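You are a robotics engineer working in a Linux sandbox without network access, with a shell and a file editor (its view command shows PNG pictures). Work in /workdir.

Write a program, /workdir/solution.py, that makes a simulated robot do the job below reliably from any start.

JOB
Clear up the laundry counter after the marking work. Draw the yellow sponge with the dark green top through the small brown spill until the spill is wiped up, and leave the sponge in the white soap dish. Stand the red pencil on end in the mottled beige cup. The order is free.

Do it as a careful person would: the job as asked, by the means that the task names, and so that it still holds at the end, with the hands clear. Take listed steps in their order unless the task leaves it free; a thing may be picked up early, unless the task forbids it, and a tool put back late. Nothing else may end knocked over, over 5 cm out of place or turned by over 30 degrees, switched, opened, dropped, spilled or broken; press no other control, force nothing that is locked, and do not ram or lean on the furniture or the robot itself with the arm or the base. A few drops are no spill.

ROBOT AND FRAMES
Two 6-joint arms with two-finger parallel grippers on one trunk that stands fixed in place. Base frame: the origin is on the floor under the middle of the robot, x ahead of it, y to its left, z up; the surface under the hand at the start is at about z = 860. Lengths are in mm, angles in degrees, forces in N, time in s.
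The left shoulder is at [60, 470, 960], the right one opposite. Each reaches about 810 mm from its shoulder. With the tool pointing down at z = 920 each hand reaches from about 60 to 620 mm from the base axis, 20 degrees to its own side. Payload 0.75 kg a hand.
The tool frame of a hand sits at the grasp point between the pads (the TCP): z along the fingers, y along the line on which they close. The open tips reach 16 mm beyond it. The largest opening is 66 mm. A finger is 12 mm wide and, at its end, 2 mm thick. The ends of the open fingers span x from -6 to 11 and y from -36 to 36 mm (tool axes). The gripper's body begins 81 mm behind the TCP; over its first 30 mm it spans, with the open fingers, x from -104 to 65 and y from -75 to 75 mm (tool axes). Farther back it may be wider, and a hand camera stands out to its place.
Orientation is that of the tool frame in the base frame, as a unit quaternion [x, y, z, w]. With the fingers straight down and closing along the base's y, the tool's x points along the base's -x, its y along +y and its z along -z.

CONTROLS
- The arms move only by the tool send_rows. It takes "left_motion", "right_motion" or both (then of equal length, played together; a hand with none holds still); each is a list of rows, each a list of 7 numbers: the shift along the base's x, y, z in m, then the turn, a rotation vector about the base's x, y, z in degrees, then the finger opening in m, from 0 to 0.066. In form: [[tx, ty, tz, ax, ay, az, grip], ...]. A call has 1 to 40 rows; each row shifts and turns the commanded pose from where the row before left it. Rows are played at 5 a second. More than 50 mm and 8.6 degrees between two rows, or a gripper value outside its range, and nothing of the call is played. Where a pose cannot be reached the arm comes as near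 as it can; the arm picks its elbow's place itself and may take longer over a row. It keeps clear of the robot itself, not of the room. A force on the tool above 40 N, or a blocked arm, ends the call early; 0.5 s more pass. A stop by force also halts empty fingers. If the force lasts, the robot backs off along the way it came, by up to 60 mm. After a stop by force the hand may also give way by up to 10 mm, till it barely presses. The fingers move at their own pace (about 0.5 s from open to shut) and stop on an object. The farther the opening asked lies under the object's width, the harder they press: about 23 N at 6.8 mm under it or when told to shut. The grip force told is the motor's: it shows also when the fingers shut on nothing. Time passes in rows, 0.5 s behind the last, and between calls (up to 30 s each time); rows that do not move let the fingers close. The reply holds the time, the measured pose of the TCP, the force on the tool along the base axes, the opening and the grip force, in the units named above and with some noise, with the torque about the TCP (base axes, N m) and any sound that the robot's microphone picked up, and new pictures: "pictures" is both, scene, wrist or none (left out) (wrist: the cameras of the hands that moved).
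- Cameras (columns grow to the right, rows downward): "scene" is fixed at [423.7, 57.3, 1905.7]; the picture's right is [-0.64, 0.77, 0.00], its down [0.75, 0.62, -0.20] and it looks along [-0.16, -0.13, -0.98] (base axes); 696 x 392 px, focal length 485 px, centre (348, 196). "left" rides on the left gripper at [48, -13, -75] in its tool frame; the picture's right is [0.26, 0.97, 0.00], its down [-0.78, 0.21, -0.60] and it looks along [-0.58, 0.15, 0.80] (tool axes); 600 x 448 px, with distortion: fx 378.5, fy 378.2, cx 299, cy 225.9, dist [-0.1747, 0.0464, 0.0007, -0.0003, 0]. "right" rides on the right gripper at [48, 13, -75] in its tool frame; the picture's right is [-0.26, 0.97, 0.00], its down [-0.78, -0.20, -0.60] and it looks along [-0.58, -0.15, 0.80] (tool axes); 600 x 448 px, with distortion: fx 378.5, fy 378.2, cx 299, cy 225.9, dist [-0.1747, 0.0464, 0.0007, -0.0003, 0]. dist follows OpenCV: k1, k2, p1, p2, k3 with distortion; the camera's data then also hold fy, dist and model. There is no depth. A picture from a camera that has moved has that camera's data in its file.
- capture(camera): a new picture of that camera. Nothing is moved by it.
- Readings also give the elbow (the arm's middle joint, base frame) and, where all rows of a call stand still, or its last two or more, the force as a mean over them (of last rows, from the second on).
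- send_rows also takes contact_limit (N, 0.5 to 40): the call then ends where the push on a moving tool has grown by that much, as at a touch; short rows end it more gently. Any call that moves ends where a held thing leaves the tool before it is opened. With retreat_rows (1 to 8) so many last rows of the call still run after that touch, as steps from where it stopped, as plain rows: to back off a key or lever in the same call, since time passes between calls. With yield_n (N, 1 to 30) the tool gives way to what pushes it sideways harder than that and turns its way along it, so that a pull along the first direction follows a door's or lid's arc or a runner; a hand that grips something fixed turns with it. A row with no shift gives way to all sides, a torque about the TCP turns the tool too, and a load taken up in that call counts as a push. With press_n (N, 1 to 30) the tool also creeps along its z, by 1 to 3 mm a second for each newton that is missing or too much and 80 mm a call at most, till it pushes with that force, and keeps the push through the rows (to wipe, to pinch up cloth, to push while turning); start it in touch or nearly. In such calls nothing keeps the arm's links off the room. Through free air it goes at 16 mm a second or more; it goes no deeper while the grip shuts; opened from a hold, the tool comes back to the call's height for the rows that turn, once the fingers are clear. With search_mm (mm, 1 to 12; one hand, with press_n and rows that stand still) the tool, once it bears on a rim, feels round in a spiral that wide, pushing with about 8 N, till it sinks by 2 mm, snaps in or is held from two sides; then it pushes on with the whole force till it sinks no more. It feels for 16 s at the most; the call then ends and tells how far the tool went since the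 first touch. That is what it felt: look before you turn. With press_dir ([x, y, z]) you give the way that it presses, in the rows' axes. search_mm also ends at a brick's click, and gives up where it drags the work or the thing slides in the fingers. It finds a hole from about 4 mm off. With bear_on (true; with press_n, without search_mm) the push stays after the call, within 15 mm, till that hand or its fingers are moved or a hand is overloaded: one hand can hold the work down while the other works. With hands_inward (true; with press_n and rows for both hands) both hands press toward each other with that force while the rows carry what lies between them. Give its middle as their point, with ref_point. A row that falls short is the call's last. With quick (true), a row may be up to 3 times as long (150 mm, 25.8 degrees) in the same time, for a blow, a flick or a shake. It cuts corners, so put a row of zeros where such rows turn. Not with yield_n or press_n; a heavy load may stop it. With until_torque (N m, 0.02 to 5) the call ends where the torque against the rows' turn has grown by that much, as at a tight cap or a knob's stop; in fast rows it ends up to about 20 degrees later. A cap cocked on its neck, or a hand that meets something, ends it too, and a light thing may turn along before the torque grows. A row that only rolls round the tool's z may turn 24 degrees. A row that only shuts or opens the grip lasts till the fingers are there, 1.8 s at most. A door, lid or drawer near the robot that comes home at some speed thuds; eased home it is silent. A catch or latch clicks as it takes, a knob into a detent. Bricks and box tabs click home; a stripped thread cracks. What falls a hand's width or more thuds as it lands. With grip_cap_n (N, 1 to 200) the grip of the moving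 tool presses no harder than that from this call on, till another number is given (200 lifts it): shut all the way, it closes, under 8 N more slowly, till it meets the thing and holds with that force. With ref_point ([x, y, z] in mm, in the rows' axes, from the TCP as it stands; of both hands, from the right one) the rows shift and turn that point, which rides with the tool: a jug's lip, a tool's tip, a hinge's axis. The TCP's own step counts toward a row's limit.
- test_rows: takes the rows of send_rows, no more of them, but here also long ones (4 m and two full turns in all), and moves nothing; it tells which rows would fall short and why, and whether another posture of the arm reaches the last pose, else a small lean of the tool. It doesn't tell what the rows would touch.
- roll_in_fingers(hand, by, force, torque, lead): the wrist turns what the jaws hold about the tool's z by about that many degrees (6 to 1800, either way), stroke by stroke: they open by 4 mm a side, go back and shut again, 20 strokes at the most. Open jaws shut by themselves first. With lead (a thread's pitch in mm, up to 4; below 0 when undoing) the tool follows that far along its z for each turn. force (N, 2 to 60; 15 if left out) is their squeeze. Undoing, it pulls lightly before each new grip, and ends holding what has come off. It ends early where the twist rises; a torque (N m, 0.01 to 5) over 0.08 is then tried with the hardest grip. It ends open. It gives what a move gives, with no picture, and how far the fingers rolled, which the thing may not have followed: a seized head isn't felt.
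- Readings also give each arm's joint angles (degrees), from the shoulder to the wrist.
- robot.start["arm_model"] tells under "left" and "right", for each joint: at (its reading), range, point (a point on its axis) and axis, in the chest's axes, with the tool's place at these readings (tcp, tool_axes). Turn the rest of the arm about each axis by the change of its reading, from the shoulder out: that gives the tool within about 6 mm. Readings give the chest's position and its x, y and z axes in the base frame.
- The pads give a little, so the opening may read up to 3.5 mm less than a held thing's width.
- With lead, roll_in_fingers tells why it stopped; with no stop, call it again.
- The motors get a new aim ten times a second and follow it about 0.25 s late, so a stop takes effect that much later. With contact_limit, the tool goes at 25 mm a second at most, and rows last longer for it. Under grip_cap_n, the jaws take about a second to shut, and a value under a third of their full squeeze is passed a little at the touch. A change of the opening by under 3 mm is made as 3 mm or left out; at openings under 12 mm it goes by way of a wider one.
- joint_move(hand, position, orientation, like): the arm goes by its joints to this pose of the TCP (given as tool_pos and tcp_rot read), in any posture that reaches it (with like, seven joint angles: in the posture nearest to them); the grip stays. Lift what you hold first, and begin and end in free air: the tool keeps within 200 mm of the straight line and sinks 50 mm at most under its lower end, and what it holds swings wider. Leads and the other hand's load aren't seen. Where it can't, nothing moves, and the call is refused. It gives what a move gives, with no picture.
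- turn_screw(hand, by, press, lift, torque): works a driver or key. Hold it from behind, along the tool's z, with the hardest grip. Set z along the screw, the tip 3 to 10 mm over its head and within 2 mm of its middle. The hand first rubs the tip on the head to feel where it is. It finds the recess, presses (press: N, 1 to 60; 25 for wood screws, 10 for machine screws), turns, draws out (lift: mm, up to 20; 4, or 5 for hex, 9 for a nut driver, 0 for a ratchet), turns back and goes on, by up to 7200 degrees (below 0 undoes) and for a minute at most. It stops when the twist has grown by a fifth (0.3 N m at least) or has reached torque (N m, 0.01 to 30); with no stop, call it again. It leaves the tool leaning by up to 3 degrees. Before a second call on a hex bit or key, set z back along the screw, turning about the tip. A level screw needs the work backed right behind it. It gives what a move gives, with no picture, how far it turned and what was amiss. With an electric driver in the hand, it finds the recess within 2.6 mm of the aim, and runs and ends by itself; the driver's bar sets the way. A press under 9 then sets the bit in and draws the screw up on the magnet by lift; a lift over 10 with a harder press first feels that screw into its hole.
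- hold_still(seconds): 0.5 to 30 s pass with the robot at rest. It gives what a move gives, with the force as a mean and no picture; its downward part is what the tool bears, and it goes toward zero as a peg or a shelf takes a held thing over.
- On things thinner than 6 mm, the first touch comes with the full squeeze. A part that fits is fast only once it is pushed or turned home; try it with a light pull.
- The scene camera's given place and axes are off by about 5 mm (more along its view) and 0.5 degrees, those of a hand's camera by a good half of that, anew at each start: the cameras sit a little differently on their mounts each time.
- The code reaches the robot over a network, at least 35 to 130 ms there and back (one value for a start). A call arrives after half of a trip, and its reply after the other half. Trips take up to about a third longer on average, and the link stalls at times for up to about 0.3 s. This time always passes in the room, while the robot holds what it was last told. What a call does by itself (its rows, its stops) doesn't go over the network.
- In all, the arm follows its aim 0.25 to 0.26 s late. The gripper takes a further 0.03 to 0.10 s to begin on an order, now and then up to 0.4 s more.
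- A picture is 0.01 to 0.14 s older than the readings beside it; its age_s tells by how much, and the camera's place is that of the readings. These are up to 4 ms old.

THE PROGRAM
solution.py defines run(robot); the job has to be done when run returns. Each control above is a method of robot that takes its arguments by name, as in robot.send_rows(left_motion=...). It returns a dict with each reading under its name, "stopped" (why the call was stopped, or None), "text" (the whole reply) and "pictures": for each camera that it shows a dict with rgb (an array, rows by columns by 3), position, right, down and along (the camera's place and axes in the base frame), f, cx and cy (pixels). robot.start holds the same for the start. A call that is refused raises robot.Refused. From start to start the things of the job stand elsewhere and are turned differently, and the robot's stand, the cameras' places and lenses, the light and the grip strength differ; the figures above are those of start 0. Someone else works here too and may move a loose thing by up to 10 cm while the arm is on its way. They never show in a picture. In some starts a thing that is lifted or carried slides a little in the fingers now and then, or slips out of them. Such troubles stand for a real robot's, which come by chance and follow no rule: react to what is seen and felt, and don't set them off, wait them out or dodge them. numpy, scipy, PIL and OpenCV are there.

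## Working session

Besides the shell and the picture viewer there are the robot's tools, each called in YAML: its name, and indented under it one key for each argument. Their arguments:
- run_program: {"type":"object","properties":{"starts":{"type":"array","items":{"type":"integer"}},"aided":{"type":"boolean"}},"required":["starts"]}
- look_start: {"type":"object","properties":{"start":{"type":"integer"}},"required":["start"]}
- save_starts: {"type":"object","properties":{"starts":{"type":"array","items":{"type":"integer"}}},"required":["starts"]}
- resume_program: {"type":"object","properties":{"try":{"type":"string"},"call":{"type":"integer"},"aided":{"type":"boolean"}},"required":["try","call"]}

Start 0 reads:
clock: 0.0
left_tool_pos: [282.2, 67.8, 1136.3]
left_tcp_rot: [0.001, 1.0, 0.005, -0.003]
left_ft_force: [-1.8, 2.9, -2.6]
left_wrist_torque: [-0.1, -0.01, 0.01]
left_gripper_width: 65.9
left_gripper_force: 0.0
left_joint angles: [61.0, 29.2, 0.0, 32.3, 0.1, 119.2, 60.9]
left_elbow: [156.1, 296.1, 1192.8]
right_tool_pos: [306.4, -177.7, 1136.7]
right_tcp_rot: [0.0, 1.0, -0.003, -0.003]
right_ft_force: [-0.1, 0.0, 0.0]
right_wrist_torque: [-0.02, -0.02, -0.03]
right_gripper_width: 65.9
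right_gripper_force: 0.1
right_joint angles: [49.9, 7.2, 0.0, 66.0, 0.0, 107.3, 49.8]
right_elbow: [121.9, -396.0, 1249.9]
chest position: [0.0, 0.0, 960.1]
chest axes: [[1.0, 0.0, 0.0], [0.0, 1.0, 0.0], [0.0, 0.0, 1.0]]
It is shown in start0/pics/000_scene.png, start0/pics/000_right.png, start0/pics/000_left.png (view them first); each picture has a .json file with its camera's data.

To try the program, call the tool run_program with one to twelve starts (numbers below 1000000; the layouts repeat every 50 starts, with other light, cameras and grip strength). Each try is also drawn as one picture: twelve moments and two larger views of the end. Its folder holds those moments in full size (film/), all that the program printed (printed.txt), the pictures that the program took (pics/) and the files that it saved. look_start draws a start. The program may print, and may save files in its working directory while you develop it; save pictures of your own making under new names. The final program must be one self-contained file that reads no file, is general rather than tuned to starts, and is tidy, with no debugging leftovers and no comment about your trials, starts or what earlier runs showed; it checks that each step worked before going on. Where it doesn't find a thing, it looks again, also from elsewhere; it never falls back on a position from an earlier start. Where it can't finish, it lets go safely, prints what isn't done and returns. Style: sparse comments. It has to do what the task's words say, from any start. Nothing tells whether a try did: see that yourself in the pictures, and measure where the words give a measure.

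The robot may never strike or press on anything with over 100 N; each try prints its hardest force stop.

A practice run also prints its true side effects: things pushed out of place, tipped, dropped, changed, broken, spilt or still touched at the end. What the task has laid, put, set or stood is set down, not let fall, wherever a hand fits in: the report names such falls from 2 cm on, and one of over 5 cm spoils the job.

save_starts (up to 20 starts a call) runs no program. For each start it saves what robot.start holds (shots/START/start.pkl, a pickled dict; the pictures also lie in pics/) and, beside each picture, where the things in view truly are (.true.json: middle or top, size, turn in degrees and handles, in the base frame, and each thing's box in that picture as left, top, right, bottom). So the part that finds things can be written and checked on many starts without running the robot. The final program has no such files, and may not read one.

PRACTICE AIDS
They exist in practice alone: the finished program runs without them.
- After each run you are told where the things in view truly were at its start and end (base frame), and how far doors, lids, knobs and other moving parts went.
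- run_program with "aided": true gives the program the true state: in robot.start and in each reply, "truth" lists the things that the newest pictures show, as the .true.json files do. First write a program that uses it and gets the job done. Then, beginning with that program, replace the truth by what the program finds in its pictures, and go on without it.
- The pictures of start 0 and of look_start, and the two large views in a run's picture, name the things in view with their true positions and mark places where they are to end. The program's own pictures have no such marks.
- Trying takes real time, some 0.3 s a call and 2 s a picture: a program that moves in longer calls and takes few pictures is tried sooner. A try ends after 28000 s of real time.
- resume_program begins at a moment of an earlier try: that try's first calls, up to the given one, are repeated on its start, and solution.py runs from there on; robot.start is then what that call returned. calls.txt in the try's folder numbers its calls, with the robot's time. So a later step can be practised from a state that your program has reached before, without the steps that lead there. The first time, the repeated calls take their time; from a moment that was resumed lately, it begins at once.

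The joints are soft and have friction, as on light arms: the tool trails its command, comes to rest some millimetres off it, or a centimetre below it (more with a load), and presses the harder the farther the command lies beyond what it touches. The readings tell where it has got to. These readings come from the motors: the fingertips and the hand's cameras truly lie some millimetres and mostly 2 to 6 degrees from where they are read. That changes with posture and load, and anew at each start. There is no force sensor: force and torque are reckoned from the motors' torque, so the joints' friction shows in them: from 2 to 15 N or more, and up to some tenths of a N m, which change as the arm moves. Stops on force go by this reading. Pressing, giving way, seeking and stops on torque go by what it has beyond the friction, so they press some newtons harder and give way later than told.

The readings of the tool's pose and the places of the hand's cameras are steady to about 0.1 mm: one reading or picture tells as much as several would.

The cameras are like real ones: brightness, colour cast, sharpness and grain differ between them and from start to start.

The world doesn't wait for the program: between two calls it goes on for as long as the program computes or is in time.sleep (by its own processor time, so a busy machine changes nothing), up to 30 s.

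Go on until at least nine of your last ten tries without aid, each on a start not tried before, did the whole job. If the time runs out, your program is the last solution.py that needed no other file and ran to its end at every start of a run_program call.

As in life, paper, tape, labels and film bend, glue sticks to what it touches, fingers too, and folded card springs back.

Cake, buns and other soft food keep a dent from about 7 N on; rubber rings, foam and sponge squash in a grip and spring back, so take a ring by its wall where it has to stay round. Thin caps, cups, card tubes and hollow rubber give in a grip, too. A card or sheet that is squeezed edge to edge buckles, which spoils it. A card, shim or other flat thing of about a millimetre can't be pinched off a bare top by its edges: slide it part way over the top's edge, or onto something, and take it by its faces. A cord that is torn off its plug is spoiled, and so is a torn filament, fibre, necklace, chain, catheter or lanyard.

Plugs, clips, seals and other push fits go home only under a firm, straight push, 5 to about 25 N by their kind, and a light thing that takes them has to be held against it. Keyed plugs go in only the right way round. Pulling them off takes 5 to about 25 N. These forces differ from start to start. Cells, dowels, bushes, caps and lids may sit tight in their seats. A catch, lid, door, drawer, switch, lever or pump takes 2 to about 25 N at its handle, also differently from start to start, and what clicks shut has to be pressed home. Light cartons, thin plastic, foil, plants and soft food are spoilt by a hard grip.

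```bash
cd /workdir; ls -laR . | head -50; cat start0/pics/*.json; nproc; python3 -c "import numpy, scipy, cv2; print(numpy.__version__, scipy.__version__, cv2.__version__)"
```

```text
.:
total 16
drwxr-xr-x  4 agent agent 4096 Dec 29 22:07 .
drwxr-xr-x 22 root  root  4096 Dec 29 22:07 ..
drwxr-xr-x  2 agent agent 4096 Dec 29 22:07 pics
drwxr-xr-x  3 agent agent 4096 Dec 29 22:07 start0

./pics:
total 8
drwxr-xr-x 2 agent agent 4096 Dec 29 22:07 .
drwxr-xr-x 4 agent agent 4096 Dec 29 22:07 ..

./start0:
total 12
drwxr-xr-x 3 agent agent 4096 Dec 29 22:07 .
drwxr-xr-x 4 agent agent 4096 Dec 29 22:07 ..
drwxr-xr-x 2 agent agent 4096 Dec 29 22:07 pics

./start0/pics:
total 1176
drwxr-xr-x 2 agent agent   4096 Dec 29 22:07 .
drwxr-xr-x 3 agent agent   4096 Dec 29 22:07 ..
-rw-r--r-- 1 agent agent    274 Jan  1  1970 000_left.json
-rw-r--r-- 1 agent agent 394176 Jan  1  1970 000_left.png
-rw-r--r-- 1 agent agent    277 Jan  1  1970 000_right.json
-rw-r--r-- 1 agent agent 350738 Jan  1  1970 000_right.png
-rw-r--r-- 1 agent agent    194 Jan  1  1970 000_scene.json
-rw-r--r-- 1 agent agent 434006 Jan  1  1970 000_scene.png
{"position": [233.5, 54.1, 1210.2], "right": [-0.2531, 0.9673, 0.0129], "down": [0.7804, 0.1963, 0.5937], "along": [0.5717, 0.1604, -0.8045], "f": 378.5, "cx": 299.0, "cy": 225.9, "fy": 378.2, "dist": [-0.1747, 0.0464, 0.0007, -0.0003, 0], "model": "radial", "age_s": 0.037}{"position": [259.1, -164.7, 1212.2], "right": [0.257, 0.9664, -0.0076], "down": [0.7784, -0.2024, 0.5942], "along": [0.5727, -0.1586, -0.8042], "f": 378.5, "cx": 299.0, "cy": 225.9, "fy": 378.2, "dist": [-0.1747, 0.0464, 0.0007, -0.0003, 0], "model": "radial", "age_s": 0.045}{"position": [423.7, 57.3, 1905.7], "right": [-0.6379, 0.7701, 0.0], "down": [0.754, 0.6245, -0.2035], "along": [-0.1567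, -0.1298, -0.9791], "f": 485.3, "cx": 348.0, "cy": 196.0, "age_s": 0.029}2
2.3.5 1.16.1 4.12.0
```

View /workdir/start0/pics/000_scene.png

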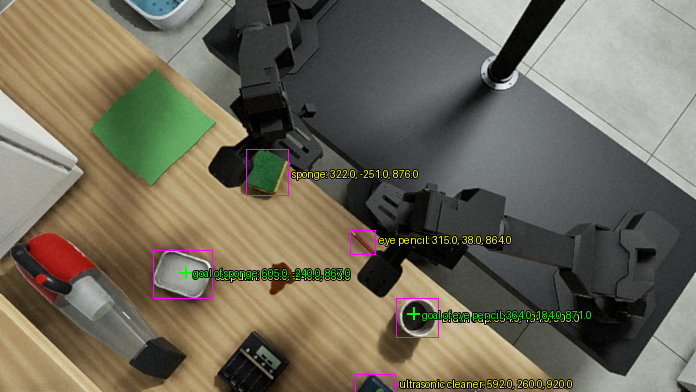

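View /workdir/start0/pics/000_right.png

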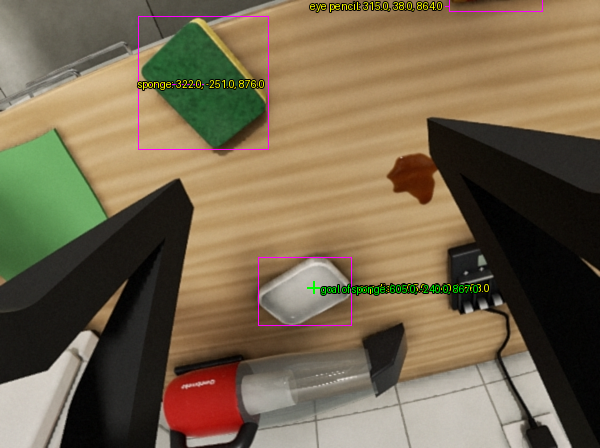

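View /workdir/start0/pics/000_left.png

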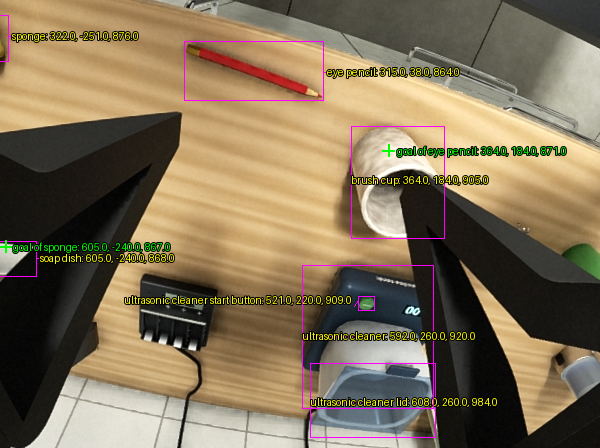

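save_starts:
  starts: [0,1,2,3,4,5,6,7,8,9,10,11,12,13,14,15,16,17,18,19]

```text
shots/0: start.pkl, pics/000_scene.true.json, pics/000_right.true.json, pics/000_left.true.json
shots/1: start.pkl, pics/000_scene.true.json, pics/000_right.true.json, pics/000_left.true.json
shots/2: start.pkl, pics/000_scene.true.json, pics/000_right.true.json, pics/000_left.true.json
shots/3: start.pkl, pics/000_scene.true.json, pics/000_right.true.json, pics/000_left.true.json
shots/4: start.pkl, pics/000_scene.true.json, pics/000_right.true.json, pics/000_left.true.json
shots/5: start.pkl, pics/000_scene.true.json, pics/000_right.true.json, pics/000_left.true.json
shots/6: start.pkl, pics/000_scene.true.json, pics/000_right.true.json, pics/000_left.true.json
shots/7: start.pkl, pics/000_scene.true.json, pics/000_right.true.json, pics/000_left.true.json
shots/8: start.pkl, pics/000_scene.true.json, pics/000_right.true.json, pics/000_left.true.json
shots/9: start.pkl, pics/000_scene.true.json, pics/000_right.true.json, pics/000_left.true.json
shots/10: start.pkl, pics/000_scene.true.json, pics/000_right.true.json, pics/000_left.true.json
shots/11: start.pkl, pics/000_scene.true.json, pics/000_right.true.json, pics/000_left.true.json
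shots/12: start.pkl, pics/000_scene.true.json, pics/000_right.true.json, pics/000_left.true.json
shots/13: start.pkl, pics/000_scene.true.json, pics/000_right.true.json, pics/000_left.true.json
shots/14: start.pkl, pics/000_scene.true.json, pics/000_right.true.json, pics/000_left.true.json
shots/15: start.pkl, pics/000_scene.true.json, pics/000_right.true.json, pics/000_left.true.json
shots/16: start.pkl, pics/000_scene.true.json, pics/000_right.true.json, pics/000_left.true.json
shots/17: start.pkl, pics/000_scene.true.json, pics/000_right.true.json, pics/000_left.true.json
shots/18: start.pkl, pics/000_scene.true.json, pics/000_right.true.json, pics/000_left.true.json
shots/19: start.pkl, pics/000_scene.true.json, pics/000_right.true.json, pics/000_left.true.json
```

```bash
cd /workdir; ls -R shots | head -40
```

```text
shots:
0
1
10
11
12
13
14
15
16
17
18
19
2
3
4
5
6
7
8
9

shots/0:
pics
start.pkl

shots/0/pics:
000_left.json
000_left.png
000_left.true.json
000_right.json
000_right.png
000_right.true.json
000_scene.json
000_scene.png
000_scene.true.json

shots/1:
pics
start.pkl
```

```bash
cd /workdir; cat shots/0/pics/000_scene.true.json; echo; cat shots/0/pics/000_left.true.json; echo; python3 -c "
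import pickle
d=pickle.load(open('shots/0/start.pkl','rb'))
for k,v in d.items():
    if k=='pictures':
        for c,p in v.items(): print(c,{a:(b if a!='rgb' else b.shape) for a,b in p.items()})
    else: print(k,':',v)
"
```

```text
{"time_s": 0.0, "things": [{"name": "sponge", "centre": [322.0, -251.0, 876.0], "corners": [[353.0, -207.0, 863.0], [269.0, -239.0, 863.0], [291.0, -295.0, 863.0], [375.0, -263.0, 863.0]], "top_z": 892.0, "box": [246, 149, 288, 195]}, {"name": "soap dish", "centre": [605.0, -240.0, 868.0], "size": [110.0, 80.0, 16.0], "yaw": 112.0, "tilt": 0, "foot_top_z": [860.0, 876.0], "box": [153, 250, 212, 298]}, {"name": "eye pencil", "centre": [315.0, 38.0, 864.0], "size": [9.0, 130.0, 9.0], "yaw": 175.0, "tilt": 0, "foot_top_z": [860.0, 869.0], "box": [350, 230, 375, 254]}, {"name": "brush cup", "centre": [364.0, 184.0, 905.0], "size": [72.0, 70.0, 90.0], "yaw": 58.0, "tilt": 0, "foot_top_z": [860.0, 950.0], "box": [396, 298, 438, 337]}, {"name": "ultrasonic cleaner start button", "centre": [521.0, 220.0, 909.0], "handles": [[521.0, 220.0, 912.0]], "moves": "slides", "axis": [0.0, 0.0, -1.0], "now": -0.0, "shut_open": [0.0, 4.0]}, {"name": "ultrasonic cleaner lid", "centre": [608.0, 260.0, 984.0], "handles": [[536.0, 260.0, 984.0]], "moves": "turns", "axis": [0.0, 1.0, 0.0], "pivot": [676.0, 260.0, 982.0], "now": -0.0, "shut_open": [0.0, 105.0]}, {"name": "ultrasonic cleaner", "centre": [592.0, 260.0, 920.0], "size": [150.0, 180.0, 121.0], "yaw": -90.0, "tilt": 0, "foot_top_z": [860.0, 981.0], "box": [355, 374, 395, 392]}]}
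{"time_s": 0.0, "things": [{"name": "sponge", "centre": [322.0, -251.0, 876.0], "corners": [[353.0, -207.0, 863.0], [269.0, -239.0, 863.0], [291.0, -295.0, 863.0], [375.0, -263.0, 863.0]], "top_z": 892.0, "box": [-13, 15, 8, 61]}, {"name": "soap dish", "centre": [605.0, -240.0, 868.0], "size": [110.0, 80.0, 16.0], "yaw": 112.0, "tilt": 0, "foot_top_z": [860.0, 876.0], "box": [-20, 241, 36, 276]}, {"name": "eye pencil", "centre": [315.0, 38.0, 864.0], "size": [9.0, 130.0, 9.0], "yaw": 175.0, "tilt": 0, "foot_top_z": [860.0, 869.0], "box": [184, 41, 323, 100]}, {"name": "brush cup", "centre": [364.0, 184.0, 905.0], "size": [72.0, 70.0, 90.0], "yaw": 58.0, "tilt": 0, "foot_top_z": [860.0, 950.0], "box": [351, 126, 444, 238]}, {"name": "ultrasonic cleaner start button", "centre": [521.0, 220.0, 909.0], "handles": [[521.0, 220.0, 912.0]], "moves": "slides", "axis": [0.0, 0.0, -1.0], "now": -0.0, "shut_open": [0.0, 4.0], "box": [358, 296, 374, 310]}, {"name": "ultrasonic cleaner lid", "centre": [608.0, 260.0, 984.0], "handles": [[536.0, 260.0, 984.0]], "moves": "turns", "axis": [0.0, 1.0, 0.0], "pivot": [676.0, 260.0, 982.0], "now": -0.0, "shut_open": [0.0, 105.0], "box": [310, 363, 435, 437]}, {"name": "ultrasonic cleaner", "centre": [592.0, 260.0, 920.0], "size": [150.0, 180.0, 121.0], "yaw": -90.0, "tilt": 0, "foot_top_z": [860.0, 981.0], "box": [302, 265, 433, 408]}]}
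stopped : None
text : clock: 0.0
left_tool_pos: [282.2, 67.8, 1136.3]
left_tcp_rot: [0.001, 1.0, 0.005, -0.003]
left_ft_force: [-1.8, 2.9, -2.6]
left_wrist_torque: [-0.1, -0.01, 0.01]
left_gripper_width: 65.9
left_gripper_force: 0.0
left_joint angles: [61.0, 29.2, 0.0, 32.3, 0.1, 119.2, 60.9]
left_elbow: [156.1, 296.1, 1192.8]
right_tool_pos: [306.4, -177.7, 1136.7]
right_tcp_rot: [0.0, 1.0, -0.003, -0.003]
right_ft_force: [-0.1, 0.0, 0.0]
right_wrist_torque: [-0.02, -0.02, -0.03]
right_gripper_width: 65.9
right_gripper_force: 0.1
right_joint angles: [49.9, 7.2, 0.0, 66.0, 0.0, 107.3, 49.8]
right_elbow: [121.9, -396.0, 1249.9]
chest position: [0.0, 0.0, 960.1]
chest axes: [[1.0, 0.0, 0.0], [0.0, 1.0, 0.0], [0.0, 0.0, 1.0]]
clock : 0.0
left_tool_pos : [282.2, 67.8, 1136.3]
left_tcp_rot : [0.001, 1.0, 0.005, -0.003]
left_ft_force : [-1.8, 2.9, -2.6]
left_wrist_torque : [-0.1, -0.01, 0.01]
left_gripper_width : 65.9
left_gripper_force : 0.0
left_joint angles : [61.0, 29.2, 0.0, 32.3, 0.1, 119.2, 60.9]
left_elbow : [156.1, 296.1, 1192.8]
right_tool_pos : [306.4, -177.7, 1136.7]
right_tcp_rot : [0.0, 1.0, -0.003, -0.003]
right_ft_force : [-0.1, 0.0, 0.0]
right_wrist_torque : [-0.02, -0.02, -0.03]
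right_gripper_width : 65.9
right_gripper_force : 0.1
right_joint angles : [49.9, 7.2, 0.0, 66.0, 0.0, 107.3, 49.8]
right_elbow : [121.9, -396.0, 1249.9]
chest position : [0.0, 0.0, 960.1]
chest axes : [[1.0, 0.0, 0.0], [0.0, 1.0, 0.0], [0.0, 0.0, 1.0]]
scene {'position': array([ 423.7,   57.3, 1905.7]), 'right': array([-0.6379,  0.7701,  0.    ]), 'down': array([ 0.754 ,  0.6245, -0.2035]), 'along': array([-0.1567, -0.1298, -0.9791]), 'f': 485.3, 'cx': 348.0, 'cy': 196.0, 'age_s': 0.029, 'rgb': (392, 696, 3)}
right {'position': array([ 259.1, -164.7, 1212.2]), 'right': array([ 0.257 ,  0.9664, -0.0076]), 'down': array([ 0.7784, -0.2024,  0.5942]), 'along': array([ 0.5727, -0.1586, -0.8042]), 'f': 378.5, 'cx': 299.0, 'cy': 225.9, 'fy': 378.2, 'dist': array([-0.1747,  0.0464,  0.0007, -0.0003,  0.    ]), 'model': 'radial', 'age_s': 0.045, 'rgb': (448, 600, 3)}
left {'position': array([ 233.5,   54.1, 1210.2]), 'right': array([-0.2531,  0.9673,  0.0129]), 'down': array([0.7804, 0.1963, 0.5937]), 'along': array([ 0.5717,  0.1604, -0.8045]), 'f': 378.5, 'cx': 299.0, 'cy': 225.9, 'fy': 378.2, 'dist': array([-0.1747,  0.0464,  0.0007, -0.0003,  0.    ]), 'model': 'radial', 'age_s': 0.037, 'rgb': (448, 600, 3)}
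arm_model : {'left': {'at': [61.03, 29.22, 0.0, 32.29, 0.11, 119.21, 60.92], 'range': [[-175.0, 175.0], [-104.0, 70.0], [0.0, 0.0], [2.0, 178.0], [-175.0, 175.0], [-105.0, 126.0], [-175.0, 175.0]], 'point': [[60.0, 470.0, -48.1], [60.0, 470.0, 0.0], [60.0, 470.0, 0.0], [156.1, 296.4, 232.8], [241.2, 142.6, 328.2], [283.8, 65.7, 375.9], [283.0, 66.8, 271.2]], 'axis': [[0.0, 0.0, -1.0], [0.8749, 0.4843, 0.0], [0.0, 0.0, 0.0], [0.8749, 0.4843, 0.0], [-0.4257, 0.7689, -0.4771], [0.8753, 0.4835, -0.0017], [0.0075, -0.0101, 0.9999]], 'slides': [False, False, False, False, False, False, False], 'tcp': [282.4, 67.8, 176.2], 'tool_axes': [[-1.0, 0.002, 0.0067], [0.002, 0.9999, 0.01], [-0.0067, 0.0101, -0.9999]]}, 'right': {'at': [49.91, 7.23, 0.0, 66.04, -0.04, 107.29, 49.85], 'range': [[-175.0, 175.0], [-104.0, 70.0], [0.0, 0.0], [2.0, 178.0], [-175.0, 175.0], [-105.0, 126.0], [-175.0, 175.0]], 'point': [[60.0, -470.0, -48.0], [60.0, -470.0, 0.0], [60.0, -470.0, 0.0], [122.4, -395.9, 290.1], [245.7, -249.4, 347.7], [307.4, -176.2, 376.5], [306.8, -177.0, 271.8]], 'axis': [[0.0, 0.0, 1.0], [-0.765, 0.644, 0.0], [0.0, 0.0, 0.0], [-0.765, 0.644, 0.0], [0.6168, 0.7326, 0.2879], [-0.7649, 0.6442, -0.0006], [-0.0058, -0.0078, -1.0]], 'slides': [False, False, False, False, False, False, False], 'tcp': [306.3, -177.7, 176.8], 'tool_axes': [[-1.0, 0.0, 0.005], [-0.0001, 1.0, -0.0078], [-0.005, -0.0078, -1.0]]}}
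```

```bash
cd /workdir; mkdir -p tmp; cat > montage.py <<'E'
import sys, cv2, numpy as np
def montage(paths, out, cols=2, scale=1.0, labels=None):
    ims=[cv2.imread(p) if isinstance(p,str) else p for p in paths]
    ims=[cv2.resize(i,None,fx=scale,fy=scale,interpolation=cv2.INTER_AREA if scale<1 else cv2.INTER_CUBIC) for i in ims]
    h=max(i.shape[0] for i in ims); w=max(i.shape[1] for i in ims)
    rows=(len(ims)+cols-1)//cols
    M=np.zeros((rows*h,cols*w,3),np.uint8)
    for k,i in enumerate(ims):
        i=i.copy()
        lab=labels[k] if labels else (paths[k][-32:] if isinstance(paths[k],str) else str(k))
        cv2.putText(i,str(lab),(4,14),0,0.45,(0,0,0),3); cv2.putText(i,str(lab),(4,14),0,0.45,(0,255,255),1)
        M[(k//cols)*h:(k//cols)*h+i.shape[0],(k%cols)*w:(k%cols)*w+i.shape[1]]=i
    cv2.imwrite(out,M)
if __name__=='__main__':
    montage(sys.argv[4:],sys.argv[1],int(sys.argv[2]),float(sys.argv[3]))
E
python3 montage.py tmp/m1.png 3 0.9 $(for i in 0 1 2 3 4 5 6 7 8 9 10 11; do echo shots/$i/pics/000_scene.png; done)
```

```text
(no output)
```

View /workdir/tmp/m1.png

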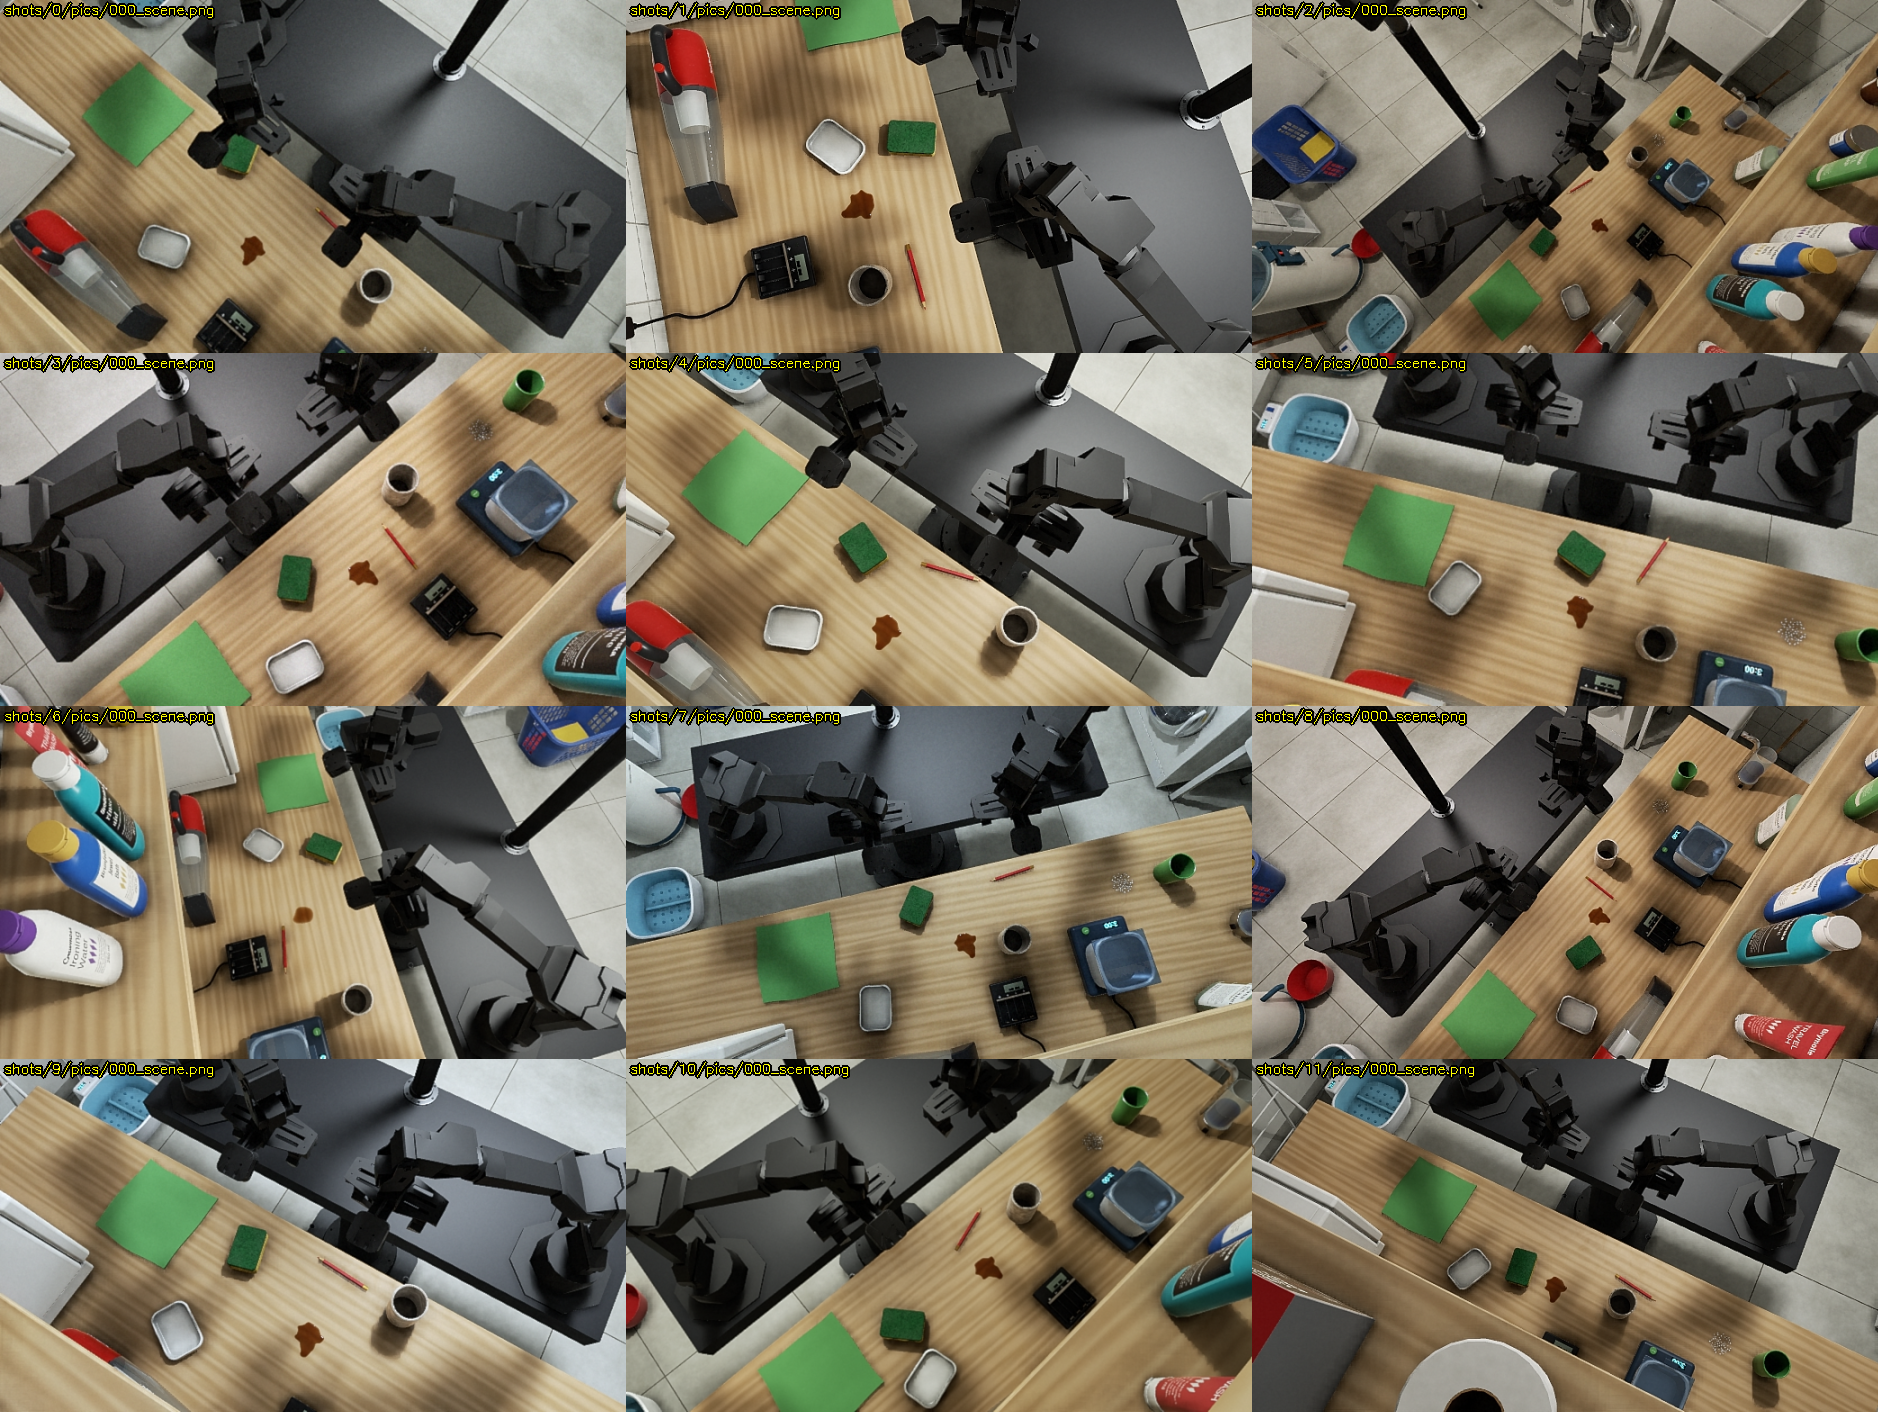

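save_starts:
  starts: [20,21,22,23,24,25,26,27,28,29,30,31,32,33,34,35,36,37,38,39]

```text
shots/20: start.pkl, pics/000_scene.true.json, pics/000_right.true.json, pics/000_left.true.json
shots/21: start.pkl, pics/000_scene.true.json, pics/000_right.true.json, pics/000_left.true.json
shots/22: start.pkl, pics/000_scene.true.json, pics/000_right.true.json, pics/000_left.true.json
shots/23: start.pkl, pics/000_scene.true.json, pics/000_right.true.json, pics/000_left.true.json
shots/24: start.pkl, pics/000_scene.true.json, pics/000_right.true.json, pics/000_left.true.json
shots/25: start.pkl, pics/000_scene.true.json, pics/000_right.true.json, pics/000_left.true.json
shots/26: start.pkl, pics/000_scene.true.json, pics/000_right.true.json, pics/000_left.true.json
shots/27: start.pkl, pics/000_scene.true.json, pics/000_right.true.json, pics/000_left.true.json
shots/28: start.pkl, pics/000_scene.true.json, pics/000_right.true.json, pics/000_left.true.json
shots/29: start.pkl, pics/000_scene.true.json, pics/000_right.true.json, pics/000_left.true.json
shots/30: start.pkl, pics/000_scene.true.json, pics/000_right.true.json, pics/000_left.true.json
shots/31: start.pkl, pics/000_scene.true.json, pics/000_right.true.json, pics/000_left.true.json
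shots/32: start.pkl, pics/000_scene.true.json, pics/000_right.true.json, pics/000_left.true.json
shots/33: start.pkl, pics/000_scene.true.json, pics/000_right.true.json, pics/000_left.true.json
shots/34: start.pkl, pics/000_scene.true.json, pics/000_right.true.json, pics/000_left.true.json
shots/35: start.pkl, pics/000_scene.true.json, pics/000_right.true.json, pics/000_left.true.json
shots/36: start.pkl, pics/000_scene.true.json, pics/000_right.true.json, pics/000_left.true.json
shots/37: start.pkl, pics/000_scene.true.json, pics/000_right.true.json, pics/000_left.true.json
shots/38: start.pkl, pics/000_scene.true.json, pics/000_right.true.json, pics/000_left.true.json
shots/39: start.pkl, pics/000_scene.true.json, pics/000_right.true.json, pics/000_left.true.json
```

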